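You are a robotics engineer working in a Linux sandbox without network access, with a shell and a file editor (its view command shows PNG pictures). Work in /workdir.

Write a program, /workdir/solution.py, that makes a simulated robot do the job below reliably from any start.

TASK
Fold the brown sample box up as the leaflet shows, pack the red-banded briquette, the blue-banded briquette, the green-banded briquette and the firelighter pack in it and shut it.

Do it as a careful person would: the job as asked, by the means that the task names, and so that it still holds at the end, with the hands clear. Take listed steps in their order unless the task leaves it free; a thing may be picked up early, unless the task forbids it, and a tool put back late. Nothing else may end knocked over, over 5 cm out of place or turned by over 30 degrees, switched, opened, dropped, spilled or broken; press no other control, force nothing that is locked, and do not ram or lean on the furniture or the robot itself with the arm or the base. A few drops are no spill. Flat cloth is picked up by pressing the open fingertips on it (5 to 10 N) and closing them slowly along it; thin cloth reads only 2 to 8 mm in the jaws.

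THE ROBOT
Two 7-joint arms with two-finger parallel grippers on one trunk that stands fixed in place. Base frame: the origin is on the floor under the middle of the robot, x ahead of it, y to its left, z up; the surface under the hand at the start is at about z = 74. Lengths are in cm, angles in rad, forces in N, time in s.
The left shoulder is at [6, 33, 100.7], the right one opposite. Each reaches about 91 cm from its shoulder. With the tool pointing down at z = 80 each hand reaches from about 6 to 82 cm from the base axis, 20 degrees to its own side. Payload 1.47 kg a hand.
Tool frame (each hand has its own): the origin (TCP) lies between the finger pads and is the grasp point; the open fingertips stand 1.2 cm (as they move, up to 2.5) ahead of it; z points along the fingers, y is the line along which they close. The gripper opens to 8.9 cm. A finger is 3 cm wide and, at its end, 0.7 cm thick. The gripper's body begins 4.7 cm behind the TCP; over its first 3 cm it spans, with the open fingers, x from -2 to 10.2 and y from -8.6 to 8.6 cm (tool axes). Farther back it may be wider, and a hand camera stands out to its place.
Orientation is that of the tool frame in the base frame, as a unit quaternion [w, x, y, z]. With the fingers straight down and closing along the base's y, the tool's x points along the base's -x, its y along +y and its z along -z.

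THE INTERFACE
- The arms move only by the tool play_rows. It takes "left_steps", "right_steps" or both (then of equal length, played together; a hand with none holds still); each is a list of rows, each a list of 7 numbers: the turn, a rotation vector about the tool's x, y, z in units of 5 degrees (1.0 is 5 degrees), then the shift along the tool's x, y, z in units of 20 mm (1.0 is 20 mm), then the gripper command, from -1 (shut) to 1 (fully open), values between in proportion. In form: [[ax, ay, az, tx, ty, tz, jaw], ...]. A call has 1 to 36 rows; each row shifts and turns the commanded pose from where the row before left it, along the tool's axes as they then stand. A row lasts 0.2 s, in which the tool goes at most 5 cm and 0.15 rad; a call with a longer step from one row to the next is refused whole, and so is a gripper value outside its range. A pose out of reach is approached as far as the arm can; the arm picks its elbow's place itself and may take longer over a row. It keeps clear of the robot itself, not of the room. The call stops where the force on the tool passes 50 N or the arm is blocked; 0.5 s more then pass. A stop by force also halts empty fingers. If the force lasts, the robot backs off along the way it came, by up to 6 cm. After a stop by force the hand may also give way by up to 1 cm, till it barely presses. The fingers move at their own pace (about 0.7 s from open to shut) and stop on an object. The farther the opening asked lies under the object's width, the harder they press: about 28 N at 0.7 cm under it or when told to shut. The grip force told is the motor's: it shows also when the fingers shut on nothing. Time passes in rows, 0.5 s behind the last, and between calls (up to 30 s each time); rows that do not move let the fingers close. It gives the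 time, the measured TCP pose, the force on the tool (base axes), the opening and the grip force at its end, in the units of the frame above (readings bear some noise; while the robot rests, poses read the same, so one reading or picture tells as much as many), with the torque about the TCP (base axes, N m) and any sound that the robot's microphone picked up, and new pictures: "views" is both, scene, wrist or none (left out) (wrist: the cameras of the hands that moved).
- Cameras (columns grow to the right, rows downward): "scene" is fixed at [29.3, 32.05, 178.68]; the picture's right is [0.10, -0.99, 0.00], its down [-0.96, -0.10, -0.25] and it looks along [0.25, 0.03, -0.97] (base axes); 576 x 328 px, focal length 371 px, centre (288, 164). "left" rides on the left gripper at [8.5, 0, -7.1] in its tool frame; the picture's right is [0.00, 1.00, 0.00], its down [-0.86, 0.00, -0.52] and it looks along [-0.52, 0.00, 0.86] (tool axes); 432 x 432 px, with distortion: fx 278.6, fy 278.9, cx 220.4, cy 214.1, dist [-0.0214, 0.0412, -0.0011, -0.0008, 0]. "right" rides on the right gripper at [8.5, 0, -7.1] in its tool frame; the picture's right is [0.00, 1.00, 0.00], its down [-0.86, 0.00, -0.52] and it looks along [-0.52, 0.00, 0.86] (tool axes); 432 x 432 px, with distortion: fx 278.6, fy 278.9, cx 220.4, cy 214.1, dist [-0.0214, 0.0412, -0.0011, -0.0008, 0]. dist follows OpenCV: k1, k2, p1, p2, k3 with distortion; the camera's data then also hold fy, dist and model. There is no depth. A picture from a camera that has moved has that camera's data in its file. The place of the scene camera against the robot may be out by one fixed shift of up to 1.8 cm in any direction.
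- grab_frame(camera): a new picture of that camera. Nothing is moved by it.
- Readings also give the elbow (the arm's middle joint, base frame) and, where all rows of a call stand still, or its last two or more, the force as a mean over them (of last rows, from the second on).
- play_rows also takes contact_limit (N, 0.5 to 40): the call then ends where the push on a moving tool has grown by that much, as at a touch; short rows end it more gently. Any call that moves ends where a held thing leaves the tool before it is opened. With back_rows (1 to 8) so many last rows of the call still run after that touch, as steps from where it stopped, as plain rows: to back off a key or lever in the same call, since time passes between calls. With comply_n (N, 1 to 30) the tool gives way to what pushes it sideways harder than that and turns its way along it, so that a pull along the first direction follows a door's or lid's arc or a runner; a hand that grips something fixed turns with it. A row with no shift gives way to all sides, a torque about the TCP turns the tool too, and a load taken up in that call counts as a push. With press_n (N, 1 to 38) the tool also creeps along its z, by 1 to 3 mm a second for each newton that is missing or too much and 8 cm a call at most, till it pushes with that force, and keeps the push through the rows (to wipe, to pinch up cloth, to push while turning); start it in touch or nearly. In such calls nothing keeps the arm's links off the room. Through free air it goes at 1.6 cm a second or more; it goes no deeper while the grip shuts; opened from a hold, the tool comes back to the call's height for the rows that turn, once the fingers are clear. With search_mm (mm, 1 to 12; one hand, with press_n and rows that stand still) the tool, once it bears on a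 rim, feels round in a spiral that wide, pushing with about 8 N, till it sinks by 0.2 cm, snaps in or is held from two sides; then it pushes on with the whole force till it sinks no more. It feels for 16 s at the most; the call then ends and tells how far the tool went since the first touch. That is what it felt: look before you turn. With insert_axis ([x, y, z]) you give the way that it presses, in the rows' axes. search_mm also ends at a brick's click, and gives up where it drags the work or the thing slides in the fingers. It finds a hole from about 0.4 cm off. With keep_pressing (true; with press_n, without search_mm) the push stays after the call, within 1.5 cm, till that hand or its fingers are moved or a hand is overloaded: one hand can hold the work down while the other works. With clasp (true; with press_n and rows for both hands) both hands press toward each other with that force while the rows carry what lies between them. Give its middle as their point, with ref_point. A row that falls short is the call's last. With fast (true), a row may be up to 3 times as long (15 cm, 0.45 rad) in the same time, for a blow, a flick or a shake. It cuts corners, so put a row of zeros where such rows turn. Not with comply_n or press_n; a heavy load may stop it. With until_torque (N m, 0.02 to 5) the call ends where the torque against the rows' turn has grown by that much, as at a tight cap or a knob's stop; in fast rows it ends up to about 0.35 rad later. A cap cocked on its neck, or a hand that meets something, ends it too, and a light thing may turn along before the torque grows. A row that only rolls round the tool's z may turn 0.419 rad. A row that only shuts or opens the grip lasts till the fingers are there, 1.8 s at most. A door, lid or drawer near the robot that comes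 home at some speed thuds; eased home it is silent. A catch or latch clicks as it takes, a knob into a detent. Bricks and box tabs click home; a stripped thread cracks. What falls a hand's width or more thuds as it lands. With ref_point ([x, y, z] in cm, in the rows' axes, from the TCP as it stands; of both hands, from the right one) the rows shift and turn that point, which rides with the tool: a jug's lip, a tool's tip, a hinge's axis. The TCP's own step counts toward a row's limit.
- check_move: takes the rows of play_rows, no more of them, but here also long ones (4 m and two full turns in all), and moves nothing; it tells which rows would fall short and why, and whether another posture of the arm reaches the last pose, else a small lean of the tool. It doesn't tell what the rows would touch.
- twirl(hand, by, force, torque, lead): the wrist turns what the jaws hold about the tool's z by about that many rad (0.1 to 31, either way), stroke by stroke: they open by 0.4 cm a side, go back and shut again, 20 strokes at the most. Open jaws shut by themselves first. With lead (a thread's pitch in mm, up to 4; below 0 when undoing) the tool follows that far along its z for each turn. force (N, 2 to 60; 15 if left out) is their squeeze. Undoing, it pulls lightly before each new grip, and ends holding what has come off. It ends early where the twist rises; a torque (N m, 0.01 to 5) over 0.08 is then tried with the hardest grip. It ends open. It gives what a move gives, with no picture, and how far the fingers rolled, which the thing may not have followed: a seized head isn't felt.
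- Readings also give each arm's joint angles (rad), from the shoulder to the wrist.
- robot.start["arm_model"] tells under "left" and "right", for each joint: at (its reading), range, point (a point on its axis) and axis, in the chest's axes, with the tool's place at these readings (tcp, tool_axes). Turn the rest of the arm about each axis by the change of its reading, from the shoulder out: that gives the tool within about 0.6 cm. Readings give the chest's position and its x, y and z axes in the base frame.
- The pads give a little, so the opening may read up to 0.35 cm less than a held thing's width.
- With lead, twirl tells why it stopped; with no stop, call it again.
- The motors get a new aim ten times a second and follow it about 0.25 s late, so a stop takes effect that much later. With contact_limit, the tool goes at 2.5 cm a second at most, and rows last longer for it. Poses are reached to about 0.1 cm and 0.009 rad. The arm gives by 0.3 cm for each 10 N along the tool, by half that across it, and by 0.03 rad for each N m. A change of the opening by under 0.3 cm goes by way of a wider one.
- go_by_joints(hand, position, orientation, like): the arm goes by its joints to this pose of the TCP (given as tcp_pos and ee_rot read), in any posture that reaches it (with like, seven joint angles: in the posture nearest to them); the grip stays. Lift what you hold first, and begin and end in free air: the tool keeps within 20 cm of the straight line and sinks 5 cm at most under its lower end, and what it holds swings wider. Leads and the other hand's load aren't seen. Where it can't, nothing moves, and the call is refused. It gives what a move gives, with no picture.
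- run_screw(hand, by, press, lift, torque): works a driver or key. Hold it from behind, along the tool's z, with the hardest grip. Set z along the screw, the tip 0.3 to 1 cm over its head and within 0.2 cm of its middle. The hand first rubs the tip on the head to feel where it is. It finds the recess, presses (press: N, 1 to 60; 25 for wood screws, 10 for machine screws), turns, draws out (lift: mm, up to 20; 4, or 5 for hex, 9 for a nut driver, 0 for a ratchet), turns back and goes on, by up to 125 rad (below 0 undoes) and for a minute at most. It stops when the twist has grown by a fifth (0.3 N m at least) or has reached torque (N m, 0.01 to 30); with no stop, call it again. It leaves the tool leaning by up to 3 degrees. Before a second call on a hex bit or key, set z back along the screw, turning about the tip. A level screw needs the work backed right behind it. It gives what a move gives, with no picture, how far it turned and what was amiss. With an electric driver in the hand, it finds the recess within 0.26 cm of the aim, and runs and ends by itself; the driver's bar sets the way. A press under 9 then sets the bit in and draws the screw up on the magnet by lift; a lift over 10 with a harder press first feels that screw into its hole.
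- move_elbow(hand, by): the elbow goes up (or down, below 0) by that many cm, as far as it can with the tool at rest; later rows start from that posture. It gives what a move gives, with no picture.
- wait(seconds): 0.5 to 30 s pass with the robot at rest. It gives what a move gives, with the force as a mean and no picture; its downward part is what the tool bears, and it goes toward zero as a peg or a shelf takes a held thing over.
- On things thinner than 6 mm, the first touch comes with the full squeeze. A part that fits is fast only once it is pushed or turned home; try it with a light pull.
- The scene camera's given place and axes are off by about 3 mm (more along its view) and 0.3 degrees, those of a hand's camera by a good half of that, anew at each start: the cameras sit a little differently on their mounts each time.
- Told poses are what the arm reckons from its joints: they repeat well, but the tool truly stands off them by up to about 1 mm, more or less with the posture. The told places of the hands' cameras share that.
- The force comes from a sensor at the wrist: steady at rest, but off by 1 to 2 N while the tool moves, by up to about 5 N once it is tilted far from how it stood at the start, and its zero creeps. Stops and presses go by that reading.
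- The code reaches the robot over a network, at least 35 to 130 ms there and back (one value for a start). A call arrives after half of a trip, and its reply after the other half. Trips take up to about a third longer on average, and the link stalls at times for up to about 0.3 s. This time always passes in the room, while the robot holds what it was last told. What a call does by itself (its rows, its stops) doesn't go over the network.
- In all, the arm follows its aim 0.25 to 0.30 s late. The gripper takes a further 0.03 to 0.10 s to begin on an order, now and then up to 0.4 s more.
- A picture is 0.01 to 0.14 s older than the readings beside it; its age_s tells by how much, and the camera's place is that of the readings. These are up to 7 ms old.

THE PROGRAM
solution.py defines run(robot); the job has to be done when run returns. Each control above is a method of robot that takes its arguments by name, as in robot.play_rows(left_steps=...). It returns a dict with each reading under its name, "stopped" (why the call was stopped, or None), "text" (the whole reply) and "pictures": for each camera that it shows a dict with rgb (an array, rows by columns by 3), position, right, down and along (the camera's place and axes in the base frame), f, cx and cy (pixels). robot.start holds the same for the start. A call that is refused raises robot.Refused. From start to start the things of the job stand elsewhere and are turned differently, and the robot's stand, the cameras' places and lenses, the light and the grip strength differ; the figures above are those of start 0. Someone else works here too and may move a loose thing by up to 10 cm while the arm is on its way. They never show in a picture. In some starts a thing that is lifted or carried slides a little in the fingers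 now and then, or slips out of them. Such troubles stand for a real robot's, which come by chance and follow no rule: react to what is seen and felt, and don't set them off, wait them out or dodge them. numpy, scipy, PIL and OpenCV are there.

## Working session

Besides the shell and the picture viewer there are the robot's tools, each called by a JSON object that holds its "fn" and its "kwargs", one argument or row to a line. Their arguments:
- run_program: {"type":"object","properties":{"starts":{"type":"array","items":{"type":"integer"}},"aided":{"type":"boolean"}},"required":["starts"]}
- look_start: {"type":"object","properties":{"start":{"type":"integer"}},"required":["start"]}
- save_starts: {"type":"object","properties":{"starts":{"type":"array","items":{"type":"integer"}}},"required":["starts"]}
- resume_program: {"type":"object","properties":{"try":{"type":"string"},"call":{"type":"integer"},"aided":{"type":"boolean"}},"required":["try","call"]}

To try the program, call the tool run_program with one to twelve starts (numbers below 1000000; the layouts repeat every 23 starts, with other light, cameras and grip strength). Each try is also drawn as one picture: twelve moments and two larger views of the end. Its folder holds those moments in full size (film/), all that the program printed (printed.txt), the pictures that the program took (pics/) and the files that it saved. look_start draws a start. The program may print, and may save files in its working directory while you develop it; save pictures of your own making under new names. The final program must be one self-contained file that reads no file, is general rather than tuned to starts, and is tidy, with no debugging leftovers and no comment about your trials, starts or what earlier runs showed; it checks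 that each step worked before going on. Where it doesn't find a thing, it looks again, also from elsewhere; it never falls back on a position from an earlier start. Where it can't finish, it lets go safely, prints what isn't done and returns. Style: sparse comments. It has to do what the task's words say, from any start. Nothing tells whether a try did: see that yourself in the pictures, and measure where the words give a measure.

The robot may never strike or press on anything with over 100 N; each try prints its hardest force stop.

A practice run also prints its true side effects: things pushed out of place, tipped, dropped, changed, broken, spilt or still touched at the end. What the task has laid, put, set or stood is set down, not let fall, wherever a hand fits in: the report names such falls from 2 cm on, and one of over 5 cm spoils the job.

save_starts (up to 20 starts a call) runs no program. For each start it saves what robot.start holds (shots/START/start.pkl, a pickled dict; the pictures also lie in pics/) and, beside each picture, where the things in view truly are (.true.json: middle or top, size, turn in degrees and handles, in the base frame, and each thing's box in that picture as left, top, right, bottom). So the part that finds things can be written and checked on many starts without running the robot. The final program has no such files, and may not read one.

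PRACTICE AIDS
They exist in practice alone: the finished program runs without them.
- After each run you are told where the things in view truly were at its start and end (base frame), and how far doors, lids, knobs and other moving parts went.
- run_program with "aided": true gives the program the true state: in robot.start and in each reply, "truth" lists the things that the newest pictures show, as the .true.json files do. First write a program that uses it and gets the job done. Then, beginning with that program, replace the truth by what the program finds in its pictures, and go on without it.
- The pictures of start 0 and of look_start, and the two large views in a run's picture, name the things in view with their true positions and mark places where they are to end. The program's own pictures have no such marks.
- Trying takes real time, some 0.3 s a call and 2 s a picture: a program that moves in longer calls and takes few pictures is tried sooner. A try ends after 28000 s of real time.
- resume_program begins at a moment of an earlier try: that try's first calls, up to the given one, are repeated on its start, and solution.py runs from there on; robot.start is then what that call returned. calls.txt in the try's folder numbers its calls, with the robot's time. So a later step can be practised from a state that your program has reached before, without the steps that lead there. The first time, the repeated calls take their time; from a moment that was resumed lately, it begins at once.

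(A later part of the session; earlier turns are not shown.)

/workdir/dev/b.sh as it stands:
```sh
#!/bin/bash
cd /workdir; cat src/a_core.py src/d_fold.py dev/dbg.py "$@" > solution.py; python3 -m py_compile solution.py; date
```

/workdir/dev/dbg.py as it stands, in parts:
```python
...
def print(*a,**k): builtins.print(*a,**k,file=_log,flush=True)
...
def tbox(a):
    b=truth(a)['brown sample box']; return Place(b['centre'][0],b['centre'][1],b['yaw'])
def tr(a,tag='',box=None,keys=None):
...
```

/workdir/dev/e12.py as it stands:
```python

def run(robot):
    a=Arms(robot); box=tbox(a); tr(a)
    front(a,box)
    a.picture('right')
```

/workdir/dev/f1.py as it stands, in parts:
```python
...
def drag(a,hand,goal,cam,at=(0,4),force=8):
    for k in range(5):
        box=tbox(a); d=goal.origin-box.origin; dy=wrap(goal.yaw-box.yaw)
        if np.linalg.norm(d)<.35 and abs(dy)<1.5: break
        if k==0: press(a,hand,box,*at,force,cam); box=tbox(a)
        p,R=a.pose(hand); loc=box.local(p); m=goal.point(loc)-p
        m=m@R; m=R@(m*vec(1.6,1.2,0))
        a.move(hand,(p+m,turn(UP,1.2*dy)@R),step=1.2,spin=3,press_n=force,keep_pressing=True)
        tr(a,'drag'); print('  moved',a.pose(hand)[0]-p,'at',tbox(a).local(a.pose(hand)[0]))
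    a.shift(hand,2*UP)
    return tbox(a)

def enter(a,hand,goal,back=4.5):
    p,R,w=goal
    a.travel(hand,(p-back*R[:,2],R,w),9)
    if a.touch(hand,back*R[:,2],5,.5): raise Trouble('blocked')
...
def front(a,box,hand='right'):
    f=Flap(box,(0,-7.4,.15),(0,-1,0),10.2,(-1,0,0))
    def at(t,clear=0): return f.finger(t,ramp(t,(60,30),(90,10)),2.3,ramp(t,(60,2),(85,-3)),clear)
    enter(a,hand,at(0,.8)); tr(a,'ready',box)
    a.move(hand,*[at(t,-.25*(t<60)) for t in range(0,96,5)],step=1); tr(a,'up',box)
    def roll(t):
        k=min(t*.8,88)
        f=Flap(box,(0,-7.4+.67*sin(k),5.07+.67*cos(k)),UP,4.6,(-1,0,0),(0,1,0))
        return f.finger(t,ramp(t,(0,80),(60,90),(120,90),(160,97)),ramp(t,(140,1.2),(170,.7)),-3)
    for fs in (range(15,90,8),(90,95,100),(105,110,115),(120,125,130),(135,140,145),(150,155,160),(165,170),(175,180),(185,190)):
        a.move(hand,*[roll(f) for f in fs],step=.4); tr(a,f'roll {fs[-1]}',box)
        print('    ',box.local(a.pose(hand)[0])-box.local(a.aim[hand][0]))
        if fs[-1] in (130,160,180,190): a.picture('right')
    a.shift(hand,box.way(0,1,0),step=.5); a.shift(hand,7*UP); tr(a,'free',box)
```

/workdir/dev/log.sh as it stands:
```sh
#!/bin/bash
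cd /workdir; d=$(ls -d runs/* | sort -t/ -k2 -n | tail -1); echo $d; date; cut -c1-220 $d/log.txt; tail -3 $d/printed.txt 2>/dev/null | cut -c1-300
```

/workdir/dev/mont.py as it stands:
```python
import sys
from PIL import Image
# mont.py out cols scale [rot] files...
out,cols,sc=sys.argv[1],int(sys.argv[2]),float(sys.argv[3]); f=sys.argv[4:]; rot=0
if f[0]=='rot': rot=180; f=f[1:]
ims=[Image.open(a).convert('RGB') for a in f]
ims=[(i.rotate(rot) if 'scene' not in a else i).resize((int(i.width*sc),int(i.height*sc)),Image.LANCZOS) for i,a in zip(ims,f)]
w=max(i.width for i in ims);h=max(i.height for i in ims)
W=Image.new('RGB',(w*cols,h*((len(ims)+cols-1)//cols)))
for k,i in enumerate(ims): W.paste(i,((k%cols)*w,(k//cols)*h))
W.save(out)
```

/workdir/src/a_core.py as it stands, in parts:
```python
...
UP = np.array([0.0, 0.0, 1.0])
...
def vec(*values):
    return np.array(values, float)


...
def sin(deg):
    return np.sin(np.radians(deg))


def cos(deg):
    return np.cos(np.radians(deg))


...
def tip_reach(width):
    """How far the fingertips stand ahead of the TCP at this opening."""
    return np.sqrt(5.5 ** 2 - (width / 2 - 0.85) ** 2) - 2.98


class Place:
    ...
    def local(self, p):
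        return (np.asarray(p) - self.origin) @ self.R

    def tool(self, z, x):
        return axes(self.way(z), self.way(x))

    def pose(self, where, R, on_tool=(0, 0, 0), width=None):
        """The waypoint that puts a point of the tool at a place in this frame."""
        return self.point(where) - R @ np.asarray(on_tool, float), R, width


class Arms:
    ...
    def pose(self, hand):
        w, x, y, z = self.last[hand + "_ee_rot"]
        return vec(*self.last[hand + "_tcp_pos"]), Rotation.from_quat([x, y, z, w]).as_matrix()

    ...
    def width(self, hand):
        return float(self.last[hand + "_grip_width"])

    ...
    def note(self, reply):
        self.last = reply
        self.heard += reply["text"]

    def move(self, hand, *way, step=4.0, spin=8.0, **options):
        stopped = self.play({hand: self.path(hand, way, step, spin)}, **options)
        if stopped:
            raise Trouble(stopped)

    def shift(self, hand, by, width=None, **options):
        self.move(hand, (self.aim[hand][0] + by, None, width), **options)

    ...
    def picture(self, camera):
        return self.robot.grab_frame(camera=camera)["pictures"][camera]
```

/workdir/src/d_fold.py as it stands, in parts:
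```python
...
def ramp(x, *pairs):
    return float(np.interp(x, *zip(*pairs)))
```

```bash
cd /workdir && dev/log.sh; python3 dev/mont.py tmp/a.png 4 .8 rot $(ls runs/024*/pics/*right.png | tail -4)
```

```text
runs/024_start0
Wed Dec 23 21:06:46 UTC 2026
133s  box(48.1,14.3,-90) RS=78 LS=90 RFE=74 LFE=79 LBE=78 lF[-4.1  0.5 11.7]
139s ready box(48.1,14.3,-90) LS=90 RFE=74 LFE=79 RBE=75 LBE=78 lF[-0.6 -2.9 12. ]
144s up box(48.5,14.2,-89) RS=75 LS=90 RFE=90 LFE=90 LBE=78 FW=90 WT=5 IW=4 lF[ 0.7 -0.7 12.7] rF[-0.  -1.7 -0.3]
150s roll 87 box(48.6,14.2,-89) RS=85 LS=90 RFE=98 LFE=96 RBE=75 LBE=78 FW=91 WT=66 IW=13 lF[ 0.9  1.5 11.9] rF[-0.3 -2.2  3.7]
     [-0.12  0.12  0.33]
151s roll 100 box(48.6,14.2,-89) RS=87 LS=90 RFE=98 LFE=94 RBE=75 LBE=78 FW=91 WT=78 IW=12 lF[ 1.1  1.5 12. ] rF[-1.1 -0.8  4.2]
     [-0.14  0.21  0.4 ]
152s roll 115 box(48.6,14.2,-89) RS=90 LS=90 RFE=94 LFE=90 RBE=75 LBE=78 FW=90 WT=92 IW=11 lF[ 0.9  1.1 12.7] rF[-1.3  0.   4.1]
     [-0.14  0.3   0.48]
153s roll 130 box(48.6,14.2,-89) RS=91 LS=90 RFE=93 LFE=90 RBE=75 LBE=78 FW=90 WT=98 IW=14 lF[ 1.   1.6 11.4] rF[0.2 1.8 6.3]
     [-0.15  0.47  0.63]
155s roll 145 box(48.6,14.2,-89) RS=91 LS=90 RFE=91 LFE=90 RBE=75 LBE=78 FW=90 WT=99 IW=27 lF[ 1.1  2.  10.9] rF[0.8 2.4 8.5]
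     [-0.13  0.62  0.82]
156s roll 160 box(48.5,14.2,-89) RS=91 LS=90 RFE=90 LFE=90 RBE=75 LBE=78 FW=90 WT=99 IW=44 lF[1.4 2.1 9.9] rF[-1.1  4.   9.8]
     [-0.22  0.68  0.97]
157s roll 170 box(48.4,14.2,-90) RS=91 LS=90 RFE=90 LFE=90 RBE=75 LBE=78 FW=90 WT=98 IW=58 lF[ 1.4  0.9 10.7] rF[-1.3  5.3  7. ]
     [-0.17  0.74  0.79]
158s roll 180 box(48.2,14.1,-90) RS=91 LS=90 RFE=90 LFE=90 RBE=75 LBE=78 FW=90 WT=98 IW=59 lF[ 1.9 -1.1 11.5] rF[-1.2  7.9  8.5]
     [-0.23  0.97  1.05]
159s roll 190 box(48.0,14.1,-91) RS=91 LS=90 RFE=90 LFE=90 RBE=75 LBE=78 FW=90 WT=98 IW=60 lF[ 2.  -2.2 10.8] rF[-1.4 10.6 10.3]
     [-0.23  1.23  1.21]
161s free box(48.0,14.1,-91) RS=86 LS=90 RFE=84 LFE=87 RBE=75 LBE=78 FW=52 WT=57 IW=32 lF[ 1.3 -2.6 12. ]
```

View /workdir/tmp/a.png

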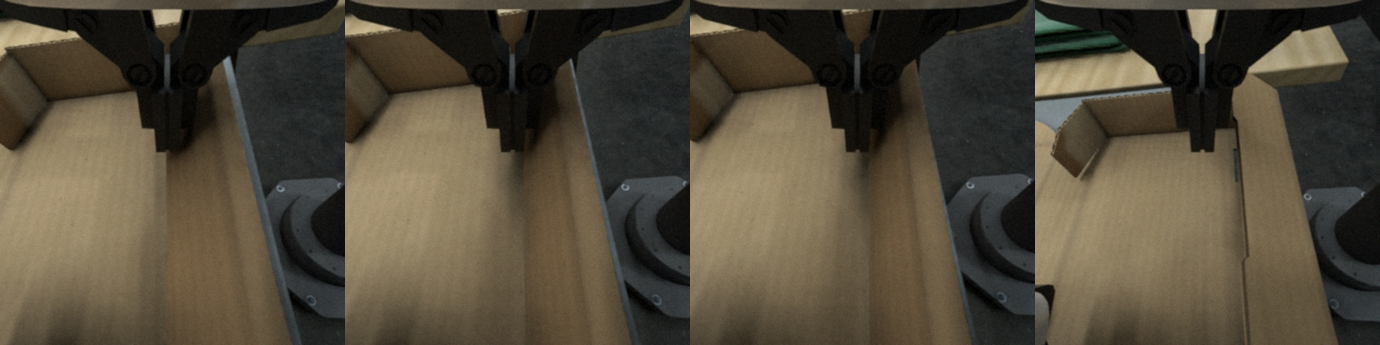

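```bash
cd /workdir
python3 - <<'E'
e=open('/workdir/dev/f1.py').read()
i=e.index("    for fs in (range(15,90,8)")
e=e[:i]+'''    for fs in (range(15,90,8),(90,95,100,105,110,115,120),(110,100,90)):
        a.move(hand,*[roll(f) for f in fs],step=.4); tr(a,f'roll {fs[-1]}',box)
    def jaws(t,tilt,w=None,r=3.3):
        q=vec(-6.73+r*sin(t)-.15*cos(t),5.07+r*cos(t)+.15*sin(t))
        w=(q[0]+7.6)/cos(tilt) if w is None else w
        return box.pose((3,*q),box.tool((0,sin(tilt),-cos(tilt)),(-1,0,0)),(0,w/2,tip_reach(w)),w)
    a.move(hand,*[jaws(90,0,w) for w in np.arange(.5,5.6,.5)]); tr(a,'open',box)
    a.move(hand,jaws(90,15,5.5),jaws(90,25,5.5),jaws(95,25),jaws(95,25),step=.5,spin=5); tr(a,'tilt',box); a.picture('right')
    for fs in ((105,112,120),(127,135,142),(150,157,165)):
        a.move(hand,*[jaws(f,ramp(f,(110,25),(165,3))) for f in fs],step=.4,spin=4); tr(a,f'jaws {fs[-1]} {a.width(hand)}',box)
    a.picture('right')
    def clamp(w,tilt=0,z=1.7): return box.pose((3,-7.07,z),box.tool((0,sin(tilt),-cos(tilt)),(-1,0,0)),(0,0,tip_reach(w)),w)
    a.move(hand,clamp(0),clamp(0),clamp(0),step=.6); tr(a,f'clamp {a.width(hand)}',box); print(a.last['text']); a.picture('right')
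    if a.width(hand)>1.2:
        a.move(hand,clamp(0,8),clamp(0,8,2.0),clamp(0,0),step=.2,spin=3); tr(a,f'rock {a.width(hand)}',box)
    a.move(hand,clamp(3),clamp(3)); a.shift(hand,7*UP); tr(a,'free',box); a.picture('right')
'''
open('/workdir/dev/f1.py','w').write(e)
E
dev/b.sh dev/f1.py dev/e12.py
```

```text
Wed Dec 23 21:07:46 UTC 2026
```

{"fn": "resume_program", "kwargs": {
  "try": "023_start0",
  "call": 61,
  "aided": true
}}

```text
start 0: the program ran to its end; ended at 171 s after 21 calls; force stops 0; side effects: sample box is still touched; sample box left side is still touched; picture: runs/025_start0/film.png
truly, at the start (base frame, cm): brown sample box middle [54.4, 17.7, 74.1], turned -95.0 degrees; red-banded briquette middle [46.5, 36.4, 75.7], turned -24.0 degrees; brown sample box inside top [54.5, 17.6, 74.3], turned -95.0 degrees; blue-banded briquette middle [53.5, 46.6, 75.7], turned -35.0 degrees; green-banded briquette middle [66.3, 36.1, 75.7], turned -9.0 degrees; firelighter pack middle [70.2, 46.2, 75.3], turned -40.0 degrees; brown sample box right front ear middle [43.3, 6.0, 74.1], turned to -0.0 degrees (shut 90.0, open 0.0); brown sample box right side middle [53.2, 5.1, 74.1], turned to 0.0 degrees (shut 90.0, open 0.0); brown sample box front wall middle [44.5, 18.5, 74.1], turned to -0.0 degrees (shut 90.0, open 0.0); brown sample box wall top middle [41.7, 18.8, 74.1], turned to -0.0 degrees (shut 90.0, open 0.0); brown sample box inner wall middle [39.0, 19.0, 74.1], turned to -0.0 degrees (shut 90.0, open 0.0); brown sample box right back ear middle [63.0, 4.2, 74.1], turned to 0.0 degrees (shut 90.0, open 0.0); brown sample box back wall middle [64.2, 16.8, 74.1], turned to -0.0 degrees (shut 90.0, open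 0.0); brown sample box left front ear middle [45.5, 31.1, 74.1], turned to -0.0 degrees (shut 90.0, open 0.0); brown sample box right lid wing middle [72.8, 4.4, 74.1], turned to 0.0 degrees (shut 90.0, open 0.0); brown sample box left side middle [55.5, 30.2, 74.1], turned to 0.0 degrees (shut 90.0, open 0.0)
truly, at the end (base frame, cm): brown sample box middle [48.1, 14.1, 74.1], turned -91.0 degrees; red-banded briquette middle [46.5, 36.4, 75.7], turned -24.0 degrees; brown sample box inside top [48.3, 14.1, 74.3], turned -91.0 degrees; blue-banded briquette middle [53.5, 46.6, 75.7], turned -35.0 degrees; green-banded briquette middle [66.3, 36.1, 75.7], turned -9.0 degrees; firelighter pack middle [70.2, 46.2, 75.3], turned -40.0 degrees; brown sample box left side middle [48.2, 24.3, 76.6], turned to 89.8 degrees (shut 90.0, open 0.0); brown sample box left back ear middle [55.8, 21.5, 76.6], turned to 78.0 degrees (shut 90.0, open 0.0); brown sample box inner wall middle [39.8, 14.2, 80.0], turned to 38.2 degrees (shut 90.0, open 0.0); brown sample box wall top middle [37.7, 14.3, 78.3], turned to 56.0 degrees (shut 90.0, open 0.0); brown sample box front wall middle [39.2, 14.3, 76.1], turned to 51.0 degrees (shut 90.0, open 0.0); brown sample box left front ear middle [41.0, 21.5, 76.6], turned to 87.2 degrees (shut 90.0, open 0.0); brown sample box back wall middle [58.0, 14.0, 74.2], turned to 0.1 degrees (shut 90.0, open 0.0); brown sample box right side middle [48.0, 3.8, 76.6], turned to 85.4 degrees (shut 90.0, open 0.0); brown sample box left lid wing middle [67.8, 25.5, 74.2], turned to 0.4 degrees (shut 90.0, open 0.0); brown sample box right back ear middle [55.8, 6.4, 76.8], turned to 75.3 degrees (shut 90.0, open 0.0)
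truly, parts that move: brown sample box right front ear turns from 90 (shut) to 0 (open) degrees: -0 at the start, -0 to 98.3 on the way, 83.6 at the end; brown sample box right side turns from 90 (shut) to 0 (open) degrees: 0 at the start, 0 to 90.1 on the way, 85.4 at the end; brown sample box front wall turns from 90 (shut) to 0 (open) degrees: -0 at the start, -0 to 90.7 on the way, 51 at the end; brown sample box wall top turns from 90 (shut) to 0 (open) degrees: -0 at the start, -0 to 97 on the way, 56 at the end; brown sample box inner wall turns from 90 (shut) to 0 (open) degrees: -0 at the start, -0 to 70.5 on the way, 38.2 at the end; brown sample box right back ear turns from 90 (shut) to 0 (open) degrees: 0 at the start, 0 to 75.4 on the way, 75.3 at the end; brown sample box back wall turns from 90 (shut) to 0 (open) degrees: -0 at the start, -0 to 0.1 on the way, 0.1 at the end; brown sample box left front ear turns from 90 (shut) to 0 (open) degrees: -0 at the start, -0 to 94.6 on the way, 87.2 at the end
```

```bash
cd /workdir && dev/log.sh; python3 dev/mont.py tmp/a.png 4 .8 rot $(ls runs/025*/pics/*right.png | tail -4)
```

```text
runs/025_start0
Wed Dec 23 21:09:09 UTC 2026
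133s  box(48.1,14.3,-90) RS=78 LS=90 RFE=74 LFE=79 LBE=78 lF[-4.1  0.5 11.7]
139s ready box(48.1,14.3,-90) LS=90 RFE=74 LFE=79 RBE=75 LBE=78 lF[-1.  -4.1 13.9]
144s up box(48.5,14.2,-89) RS=75 LS=90 RFE=90 LFE=90 LBE=78 FW=90 WT=5 IW=4 lF[ 1.   1.3 11.7] rF[-0.4 -1.8  0.1]
150s roll 87 box(48.6,14.2,-89) RS=84 LS=90 RFE=98 LFE=95 RBE=75 LBE=78 FW=91 WT=65 IW=13 lF[ 1.1  1.7 11.9] rF[-0.2 -1.3  3.7]
152s roll 120 box(48.6,14.2,-89) RS=90 LS=90 RFE=94 LFE=90 RBE=75 LBE=78 FW=90 WT=95 IW=11 lF[ 1.   1.4 12.4] rF[-0.6  0.3  4.3]
153s roll 90 box(48.6,14.2,-89) RS=89 LS=90 RFE=90 LFE=90 RBE=75 LBE=78 FW=88 WT=81 IW=6 lF[ 1.   1.5 11.3] rF[ 0.1 -0.3  1.2]
156s open box(48.5,14.2,-89) RS=88 LS=90 RFE=89 LFE=89 RBE=75 LBE=78 FW=85 WT=87 IW=6 lF[ 0.6  1.7 11.7] rF[0.1 0.3 2.1]
158s tilt box(48.5,14.2,-89) RS=89 LS=90 RFE=89 LFE=89 RBE=75 LBE=78 FW=84 WT=90 IW=8 lF[ 1.   1.5 11.6] rF[-1.2 -0.7  1.8]
160s jaws 120 4.18 box(48.5,14.2,-89) RS=90 LS=90 RFE=89 LFE=89 RBE=75 LBE=78 FW=86 WT=93 IW=19 lF[ 0.9  1.1 12.2] rF[-0.5  2.   6.2]
162s jaws 142 3.17 box(48.5,14.2,-89) RS=90 LS=90 RFE=90 LFE=90 RBE=75 LBE=78 FW=88 WT=97 IW=40 lF[ 1.4  1.1 11.6] rF[-1.1  3.2  4.8]
164s jaws 165 1.94 box(48.3,14.2,-90) RS=90 LS=90 RFE=90 LFE=90 RBE=75 LBE=78 FW=89 WT=97 IW=62 lF[ 1.7 -0.  11.9] rF[-0.9  3.4  5.4]
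165s clamp 1.94 box(48.3,14.2,-90) RS=90 LS=90 RFE=90 LFE=90 RBE=75 LBE=78 FW=89 WT=97 IW=62 lF[ 1.5 -1.  12.9] rF[-1.   5.9  8.2]
clock: 165.4
left_tcp_pos: [51.5, 24.28, 76.74]
left_ee_rot: [0.001, 1.0, -0.001, 0.004]
left_ft_force: [-1.0, -1.5, 12.9]
left_mean force: [-0.43, -1.44, 12.56]
left_still pressing with: 12
left_moment: [0.03, 0.04, -0.09]
left_grip_width: 0.29
left_grip_force: 25.0
left_joint angles: [-0.12, 0.34, 0.3, 2.278, -0.194, 0.538, 0.328]
left_elbow: [20.6, 33.21, 126.57]
right_tcp_pos: [41.55, 11.36, 78.72]
right_ee_rot: [0.006, 0.708, 0.706, 0.009]
right_ft_force: [5.9, 1.0, 8.2]
right_mean force: [6.32, 1.17, 7.63]
right_moment: [-0.13, -0.55, 0.15]
right_grip_width: 1.94
right_grip_force: 27.0
right_joint angles: [0.846, 0.552, 0.058, 1.838, -0.066, 0.74, -0.623]
right_elbow: [18.92, -18.01, 122.9]
right joints allow a turn about the tool's z of: [4.363, -2.967]
chest position: [-0.03, -0.02, 100.69]
chest axes: [[1.0, 0.0, 0.0002], [0.0, 1.0, 0.0001], [-0.0002, -0.0001, 1.0]]
168s rock 1.84 box(48.1,14.1,-91) RS=90 LS=90 RFE=90 LFE=90 RBE=75 LBE=78 FW=89 WT=91 IW=70 lF[ 1.7 -1.9 11.2] rF[ 1.   2.6 10.3]
171s free box(48.1,14.1,-91) RS=86 LS=90 RFE=84 LFE=87 LBE=78 FW=51 WT=56 IW=38 lF[ 1.3 -1.8 11.9]
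```

View /workdir/tmp/a.png

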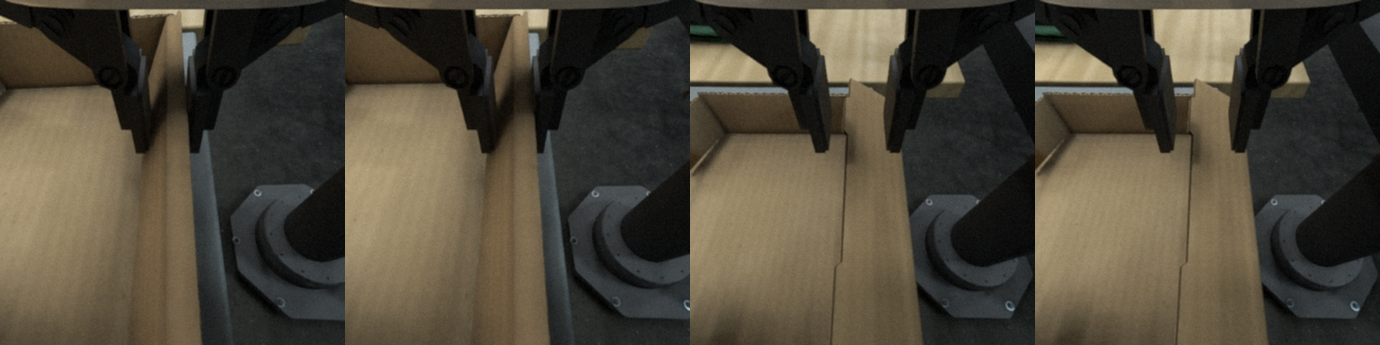

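```bash
cd /workdir && python3 - <<'E'
e=open('/workdir/dev/f1.py').read()
i=e.index("    a.move(hand,*[jaws(90,0,w)")
e=e[:i]+'''    box=tbox(a)
    a.move(hand,*[jaws(90,0,w) for w in np.arange(.5,5.6,.5)]); tr(a,'open',box)
    a.move(hand,jaws(90,15,5.5),jaws(90,25,5.5),jaws(95,25),*[jaws(f,ramp(f,(110,25),(155,0)),r=ramp(f,(100,3.5),(150,4.0))) for f in range(100,157,7)],step=.4,spin=4); tr(a,f'jaws {a.width(hand)}',box)
    def clamp(w,tilt=0,z=1.2): return box.pose((3,-7.55,z),box.tool((0,sin(tilt),-cos(tilt)),(-1,0,0)),(0,-w/2,tip_reach(w)),0)
    print(box.local(a.pose(hand)[0]))
    a.move(hand,clamp(2.2),clamp(2.2),clamp(2.2),step=.6); tr(a,f'clamp {a.width(hand)}',box);print(box.local(a.pose(hand)[0]))
    for t in (5,10,15,20,25):
        w=a.width(hand)
        a.move(hand,clamp(w,t),clamp(w,t),step=.3,spin=3); tr(a,f'rock {t} {a.width(hand)}',box)
        if a.width(hand)<1.2: break
    a.picture('right')
    p=a.aim[hand]; a.move(hand,(None,None,3),(None,None,3)); a.shift(hand,-7*p[1][:,2]); tr(a,'free',box); a.picture('right')
'''
open('/workdir/dev/f1.py','w').write(e)
E
dev/b.sh dev/f1.py dev/e12.py
```

```text
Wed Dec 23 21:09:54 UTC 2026
```

{"fn": "resume_program", "kwargs": {
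  "try": "023_start0",
  "call": 61,
  "aided": true
}}

```text
start 0: the program ran to its end; ended at 173 s after 19 calls; force stops 0; side effects: sample box is still touched; sample box left side is still touched; picture: runs/026_start0/film.png
truly, at the start (base frame, cm): brown sample box middle [54.4, 17.7, 74.1], turned -95.0 degrees; red-banded briquette middle [46.5, 36.4, 75.7], turned -24.0 degrees; brown sample box inside top [54.5, 17.6, 74.3], turned -95.0 degrees; blue-banded briquette middle [53.5, 46.6, 75.7], turned -35.0 degrees; green-banded briquette middle [66.3, 36.1, 75.7], turned -9.0 degrees; firelighter pack middle [70.2, 46.2, 75.3], turned -40.0 degrees; brown sample box right front ear middle [43.3, 6.0, 74.1], turned to -0.0 degrees (shut 90.0, open 0.0); brown sample box right side middle [53.2, 5.1, 74.1], turned to 0.0 degrees (shut 90.0, open 0.0); brown sample box front wall middle [44.5, 18.5, 74.1], turned to -0.0 degrees (shut 90.0, open 0.0); brown sample box wall top middle [41.7, 18.8, 74.1], turned to -0.0 degrees (shut 90.0, open 0.0); brown sample box inner wall middle [39.0, 19.0, 74.1], turned to -0.0 degrees (shut 90.0, open 0.0); brown sample box right back ear middle [63.0, 4.2, 74.1], turned to 0.0 degrees (shut 90.0, open 0.0); brown sample box back wall middle [64.2, 16.8, 74.1], turned to -0.0 degrees (shut 90.0, open 0.0); brown sample box left front ear middle [45.5, 31.1, 74.1], turned to -0.0 degrees (shut 90.0, open 0.0); brown sample box right lid wing middle [72.8, 4.4, 74.1], turned to 0.0 degrees (shut 90.0, open 0.0); brown sample box left side middle [55.5, 30.2, 74.1], turned to 0.0 degrees (shut 90.0, open 0.0)
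truly, at the end (base frame, cm): brown sample box middle [48.2, 14.2, 74.1], turned -90.0 degrees; red-banded briquette middle [46.5, 36.4, 75.7], turned -24.0 degrees; brown sample box inside top [48.4, 14.2, 74.3], turned -90.0 degrees; blue-banded briquette middle [53.5, 46.6, 75.7], turned -35.0 degrees; green-banded briquette middle [66.3, 36.1, 75.7], turned -9.0 degrees; firelighter pack middle [70.2, 46.2, 75.3], turned -40.0 degrees; brown sample box left side middle [48.3, 24.3, 76.6], turned to 89.9 degrees (shut 90.0, open 0.0); brown sample box left back ear middle [55.9, 21.6, 76.6], turned to 78.0 degrees (shut 90.0, open 0.0); brown sample box inner wall middle [40.0, 14.2, 79.8], turned to 43.8 degrees (shut 90.0, open 0.0); brown sample box wall top middle [37.8, 14.2, 78.3], turned to 54.5 degrees (shut 90.0, open 0.0); brown sample box front wall middle [39.3, 14.2, 76.1], turned to 51.2 degrees (shut 90.0, open 0.0); brown sample box left front ear middle [41.1, 21.4, 76.6], turned to 87.2 degrees (shut 90.0, open 0.0); brown sample box back wall middle [58.1, 14.1, 74.2], turned to 0.3 degrees (shut 90.0, open 0.0); brown sample box right side middle [48.2, 3.8, 76.6], turned to 85.4 degrees (shut 90.0, open 0.0); brown sample box left lid wing middle [67.8, 25.6, 74.2], turned to 0.5 degrees (shut 90.0, open 0.0); brown sample box right back ear middle [56.0, 6.4, 76.8], turned to 75.2 degrees (shut 90.0, open 0.0)
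truly, parts that move: brown sample box right front ear turns from 90 (shut) to 0 (open) degrees: -0 at the start, -0 to 98.3 on the way, 83.6 at the end; brown sample box right side turns from 90 (shut) to 0 (open) degrees: 0 at the start, 0 to 90.3 on the way, 85.4 at the end; brown sample box front wall turns from 90 (shut) to 0 (open) degrees: -0 at the start, -0 to 90.7 on the way, 51.2 at the end; brown sample box wall top turns from 90 (shut) to 0 (open) degrees: -0 at the start, -0 to 97.9 on the way, 54.5 at the end; brown sample box inner wall turns from 90 (shut) to 0 (open) degrees: -0 at the start, -0 to 81.8 on the way, 43.8 at the end; brown sample box right back ear turns from 90 (shut) to 0 (open) degrees: 0 at the start, 0 to 75.4 on the way, 75.2 at the end; brown sample box back wall turns from 90 (shut) to 0 (open) degrees: -0 at the start, -0 to 0.3 on the way, 0.3 at the end; brown sample box left front ear turns from 90 (shut) to 0 (open) degrees: -0 at the start, -0 to 95 on the way, 87.2 at the end
```

```bash
cd /workdir && dev/log.sh
```

```text
runs/026_start0
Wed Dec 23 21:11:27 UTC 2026
133s  box(48.1,14.3,-90) RS=78 LS=90 RFE=74 LFE=79 LBE=78 lF[-4.1  0.5 11.7]
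139s ready box(48.1,14.3,-90) LS=90 RFE=74 LFE=79 RBE=75 LBE=78 lF[-0.5 -2.8 11.4]
144s up box(48.5,14.2,-89) RS=75 LS=90 RFE=90 LFE=90 LBE=78 FW=90 WT=5 IW=4 lF[ 1.1  2.  10.3] rF[ 0.1 -1.6  0.7]
150s roll 87 box(48.5,14.2,-89) RS=85 LS=90 RFE=98 LFE=95 RBE=75 LBE=78 FW=91 WT=66 IW=13 lF[ 0.9  1.7 11.9] rF[-0.  -2.   3.5]
152s roll 120 box(48.5,14.2,-89) RS=90 LS=90 RFE=94 LFE=90 RBE=75 LBE=78 FW=90 WT=96 IW=11 lF[ 1.   1.6 12. ] rF[-0.6  0.4  4.5]
153s roll 90 box(48.5,14.2,-89) RS=89 LS=90 RFE=90 LFE=90 RBE=75 LBE=78 FW=89 WT=81 IW=6 lF[ 1.   2.  11.5] rF[ 0.5 -0.8  1.2]
156s open box(48.5,14.2,-89) RS=88 LS=90 RFE=89 LFE=89 RBE=75 LBE=78 FW=84 WT=88 IW=7 lF[ 0.9  1.4 12. ] rF[-0.2  0.6  2.1]
160s jaws 2.56 box(48.5,14.2,-89) RS=90 LS=90 RFE=90 LFE=90 RBE=75 LBE=78 FW=90 WT=98 IW=54 lF[ 0.9  1.5 11.9] rF[ 1.3 -2.4  7.3]
[ 2.84 -6.28  4.36]
162s clamp 2.16 box(48.5,14.2,-89) RS=90 LS=90 RFE=90 LFE=90 RBE=75 LBE=78 FW=89 WT=96 IW=63 lF[ 0.5  1.8 10.8] rF[ 3.9 -5.5 10.7]
[ 2.84 -6.53  4.26]
163s rock 5 2.09 box(48.5,14.2,-89) RS=90 LS=90 RFE=90 LFE=90 RBE=75 LBE=78 FW=89 WT=94 IW=66 lF[ 0.3  1.3 11.6] rF[ 2.  -3.4  9.6]
164s rock 10 2.05 box(48.5,14.2,-89) RS=90 LS=90 RFE=90 LFE=90 RBE=75 LBE=78 FW=89 WT=93 IW=68 lF[ 0.7  1.6 11.5] rF[ 1.4 -2.7  8.3]
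166s rock 15 1.87 box(48.5,14.2,-89) RS=90 LS=90 RFE=90 LFE=90 RBE=75 LBE=78 FW=89 WT=87 IW=77 lF[ 0.3  1.1 12. ] rF[ 1.6 -3.5  8.9]
167s rock 20 1.87 box(48.6,14.2,-89) RS=90 LS=90 RFE=90 LFE=90 RBE=75 LBE=78 FW=88 WT=83 IW=82 lF[ 0.5  1.6 11.2] rF[0.3 1.1 7.6]
168s rock 25 2.12 box(48.5,14.2,-89) RS=90 LS=90 RFE=90 LFE=90 RBE=75 LBE=78 FW=88 WT=81 IW=79 lF[ 0.4  0.6 12. ] rF[-1.6  2.5  6.5]
172s free box(48.2,14.2,-90) RS=85 LS=90 RFE=84 LFE=87 LBE=78 FW=51 WT=54 IW=44 lF[ 1.1 -0.8 12.7]
```

```bash
cd /workdir && python3 - <<'E'
e=open('/workdir/dev/f1.py').read()
e=e.replace("ramp(t,(60,2),(85,-3))","ramp(t,(60,2),(85,-5))").replace("(170,.7)),-3)","(170,.7)),-5)").replace("box.pose((3,*q)","box.pose((5,*q)")
i=e.index("    a.move(hand,jaws(90,15,5.5)")
e=e[:i]+'''    a.move(hand,jaws(90,15,5.5),jaws(90,25,5.5),jaws(95,25),*[jaws(f,ramp(f,(110,25),(155,0)),r=ramp(f,(100,3.5),(150,4.3))) for f in range(100,157,7)],step=.4,spin=4); tr(a,f'jaws {a.width(hand)}',box)
    def clamp(v,tilt=0,z=.8,w=0): return box.pose((5,v,z),box.tool((0,sin(tilt),-cos(tilt)),(-1,0,0)),(0,0,2.5),w)
    def st(t): tr(a,f'{t} w={a.width(hand)} {box.local(a.pose(hand)[0]+2.5*a.pose(hand)[1][:,2])}',box)
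    a.move(hand,clamp(-6.6,-8,.3,2.2),clamp(-6.6,-8,.3,2.2),step=.3,spin=3); st('low')
    for k in range(3):
        a.move(hand,*[clamp(-7.5,-8,.5)]*3,step=.3,spin=3); st('clamp')
        for t in (-3,2,7,12):
            a.move(hand,clamp(-7.4,t,.9),clamp(-7.4,t,.9),step=.3,spin=3); st(f'rock {t}')
            if a.width(hand)<1.1: break
        if a.width(hand)<1.1: break
    a.picture('right')
    if a.width(hand)>1.1:
        a.move(hand,clamp(-6.8,0,.6),step=.3,spin=3)
        a.note(a.robot.twirl(hand=hand,by=.1,force=60)); st('twirl'); print(a.last['text'][-400:]); a.aim[hand]=a.pose(hand)
    p=a.aim[hand]; a.move(hand,(None,None,3),(None,None,3)); a.shift(hand,-7*p[1][:,2]); tr(a,'free',box); a.picture('right')
'''
open('/workdir/dev/f1.py','w').write(e)
E
dev/b.sh dev/f1.py dev/e12.py
```

```text
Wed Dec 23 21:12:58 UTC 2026
```

{"fn": "resume_program", "kwargs": {
  "try": "023_start0",
  "call": 61,
  "aided": true
}}

```text
start 0: the program ran to its end; ended at 169 s after 16 calls; force stops 0; side effects: sample box is still touched; sample box left side is still touched; picture: runs/027_start0/film.png
truly, at the start (base frame, cm): brown sample box middle [54.4, 17.7, 74.1], turned -95.0 degrees; red-banded briquette middle [46.5, 36.4, 75.7], turned -24.0 degrees; brown sample box inside top [54.5, 17.6, 74.3], turned -95.0 degrees; blue-banded briquette middle [53.5, 46.6, 75.7], turned -35.0 degrees; green-banded briquette middle [66.3, 36.1, 75.7], turned -9.0 degrees; firelighter pack middle [70.2, 46.2, 75.3], turned -40.0 degrees; brown sample box right front ear middle [43.3, 6.0, 74.1], turned to -0.0 degrees (shut 90.0, open 0.0); brown sample box right side middle [53.2, 5.1, 74.1], turned to 0.0 degrees (shut 90.0,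 open 0.0); brown sample box front wall middle [44.5, 18.5, 74.1], turned to -0.0 degrees (shut 90.0, open 0.0); brown sample box wall top middle [41.7, 18.8, 74.1], turned to -0.0 degrees (shut 90.0, open 0.0); brown sample box inner wall middle [39.0, 19.0, 74.1], turned to -0.0 degrees (shut 90.0, open 0.0); brown sample box right back ear middle [63.0, 4.2, 74.1], turned to 0.0 degrees (shut 90.0, open 0.0); brown sample box back wall middle [64.2, 16.8, 74.1], turned to -0.0 degrees (shut 90.0, open 0.0); brown sample box left front ear middle [45.5, 31.1, 74.1], turned to -0.0 degrees (shut 90.0, open 0.0); brown sample box right lid wing middle [72.8, 4.4, 74.1], turned to 0.0 degrees (shut 90.0, open 0.0); brown sample box left side middle [55.5, 30.2, 74.1], turned to 0.0 degrees (shut 90.0, open 0.0)
truly, at the end (base frame, cm): brown sample box middle [48.5, 14.2, 74.1], turned -89.0 degrees; red-banded briquette middle [46.5, 36.4, 75.7], turned -24.0 degrees; brown sample box inside top [48.7, 14.2, 74.3], turned -89.0 degrees; blue-banded briquette middle [53.5, 46.6, 75.7], turned -35.0 degrees; green-banded briquette middle [66.3, 36.1, 75.7], turned -9.0 degrees; firelighter pack middle [70.2, 46.2, 75.3], turned -40.0 degrees; brown sample box left side middle [48.4, 24.4, 76.6], turned to 89.9 degrees (shut 90.0, open 0.0); brown sample box left back ear middle [56.1, 21.8, 76.6], turned to 78.0 degrees (shut 90.0, open 0.0); brown sample box wall top middle [41.4, 14.2, 79.1], turned to 78.0 degrees (shut 90.0, open 0.0); brown sample box inner wall middle [41.8, 14.2, 76.8], turned to 101.0 degrees (shut 90.0, open 0.0); brown sample box front wall middle [41.1, 14.1, 76.6], turned to 89.6 degrees (shut 90.0, open 0.0); brown sample box left front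 ear middle [41.3, 21.4, 76.6], turned to 89.6 degrees (shut 90.0, open 0.0); brown sample box right side middle [48.6, 4.1, 76.6], turned to 90.1 degrees (shut 90.0, open 0.0); brown sample box back wall middle [58.4, 14.3, 74.1], turned to 0.1 degrees (shut 90.0, open 0.0); brown sample box right back ear middle [56.4, 6.8, 76.6], turned to 75.3 degrees (shut 90.0, open 0.0); brown sample box left lid wing middle [67.9, 26.0, 74.2], turned to 0.2 degrees (shut 90.0, open 0.0)
truly, parts that move: brown sample box right front ear turns from 90 (shut) to 0 (open) degrees: -0 at the start, -0 to 98.5 on the way, 89.6 at the end; brown sample box right side turns from 90 (shut) to 0 (open) degrees: 0 at the start, 0 to 90.4 on the way, 90.1 at the end; brown sample box front wall turns from 90 (shut) to 0 (open) degrees: -0 at the start, -0 to 90.9 on the way, 89.6 at the end; brown sample box wall top turns from 90 (shut) to 0 (open) degrees: -0 at the start, -0 to 97.3 on the way, 78 at the end; brown sample box inner wall turns from 90 (shut) to 0 (open) degrees: -0 at the start, -0 to 109.9 on the way, 101 at the end; brown sample box right back ear turns from 90 (shut) to 0 (open) degrees: 0 at the start, 0 to 75.4 on the way, 75.3 at the end; brown sample box back wall turns from 90 (shut) to 0 (open) degrees: -0 at the start, -0 to 0.1 on the way, 0.1 at the end; brown sample box left front ear turns from 90 (shut) to 0 (open) degrees: -0 at the start, -0 to 99.4 on the way, 89.6 at the end
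```

```bash
cd /workdir && dev/log.sh
```

```text
runs/027_start0
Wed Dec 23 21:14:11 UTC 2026
133s  box(48.1,14.3,-90) RS=78 LS=90 RFE=74 LFE=79 LBE=78 lF[-4.1  0.5 11.7]
139s ready box(48.1,14.3,-90) LS=90 RFE=74 LFE=79 RBE=75 LBE=78 lF[-1.  -4.1 13.9]
144s up box(48.5,14.2,-89) RS=75 LS=90 RFE=90 LFE=90 LBE=78 FW=90 WT=5 IW=4 lF[ 0.7  0.9 13.3] rF[ 1.  -1.8 -0.1]
150s roll 87 box(48.6,14.1,-89) RS=84 LS=90 RFE=98 LFE=99 RBE=75 LBE=78 FW=91 WT=65 IW=13 lF[ 1.1  1.3 12.2] rF[-0.4 -1.8  3.9]
152s roll 120 box(48.6,14.1,-89) RS=90 LS=90 RFE=94 LFE=91 RBE=75 LBE=78 FW=91 WT=96 IW=11 lF[ 1.   1.1 12. ] rF[ 0.7 -0.5  5.1]
153s roll 90 box(48.6,14.2,-89) RS=89 LS=90 RFE=90 LFE=90 RBE=75 LBE=78 FW=89 WT=80 IW=6 lF[ 1.   1.2 12.1] rF[-0.4  0.   1.6]
156s open box(48.6,14.2,-89) RS=88 LS=90 RFE=89 LFE=89 RBE=75 LBE=78 FW=84 WT=88 IW=7 lF[ 0.6  1.  12.2] rF[0.8 0.8 2.2]
161s jaws 2.77 box(48.6,14.2,-89) RS=90 LS=90 RFE=90 LFE=90 RBE=75 LBE=78 FW=90 WT=97 IW=55 lF[ 0.4  0.9 11.7] rF[ 0.1 -1.2  3.4]
163s low w=2.88 [ 4.85 -6.46  1.15] box(48.6,14.2,-89) RS=90 LS=90 RFE=90 LFE=90 RBE=75 LBE=78 FW=90 WT=96 IW=61 lF[ 0.2  1.5 12.6] rF[ 5.2 -6.2 14. ]
164s clamp w=2.2 [ 4.76 -6.92  1.19] box(48.5,14.2,-89) RS=90 LS=90 RFE=92 LFE=92 RBE=75 LBE=78 FW=91 WT=76 IW=90 lF[-0.1  0.9 10.5] rF[0.6 1.9 9.9]
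166s rock -3 w=1.01 [ 4.78 -7.25  1.16] box(48.5,14.2,-89) RS=90 LS=90 RFE=90 LFE=90 RBE=75 LBE=78 FW=90 WT=70 IW=110 lF[ 0.   1.2 10.8] rF[-1.5 -0.5  3.2]
169s free box(48.5,14.2,-89) RS=90 LS=90 RFE=90 LFE=90 RBE=75 LBE=78 FW=90 WT=78 IW=101 lF[-0.3  0.4 12.6]
```

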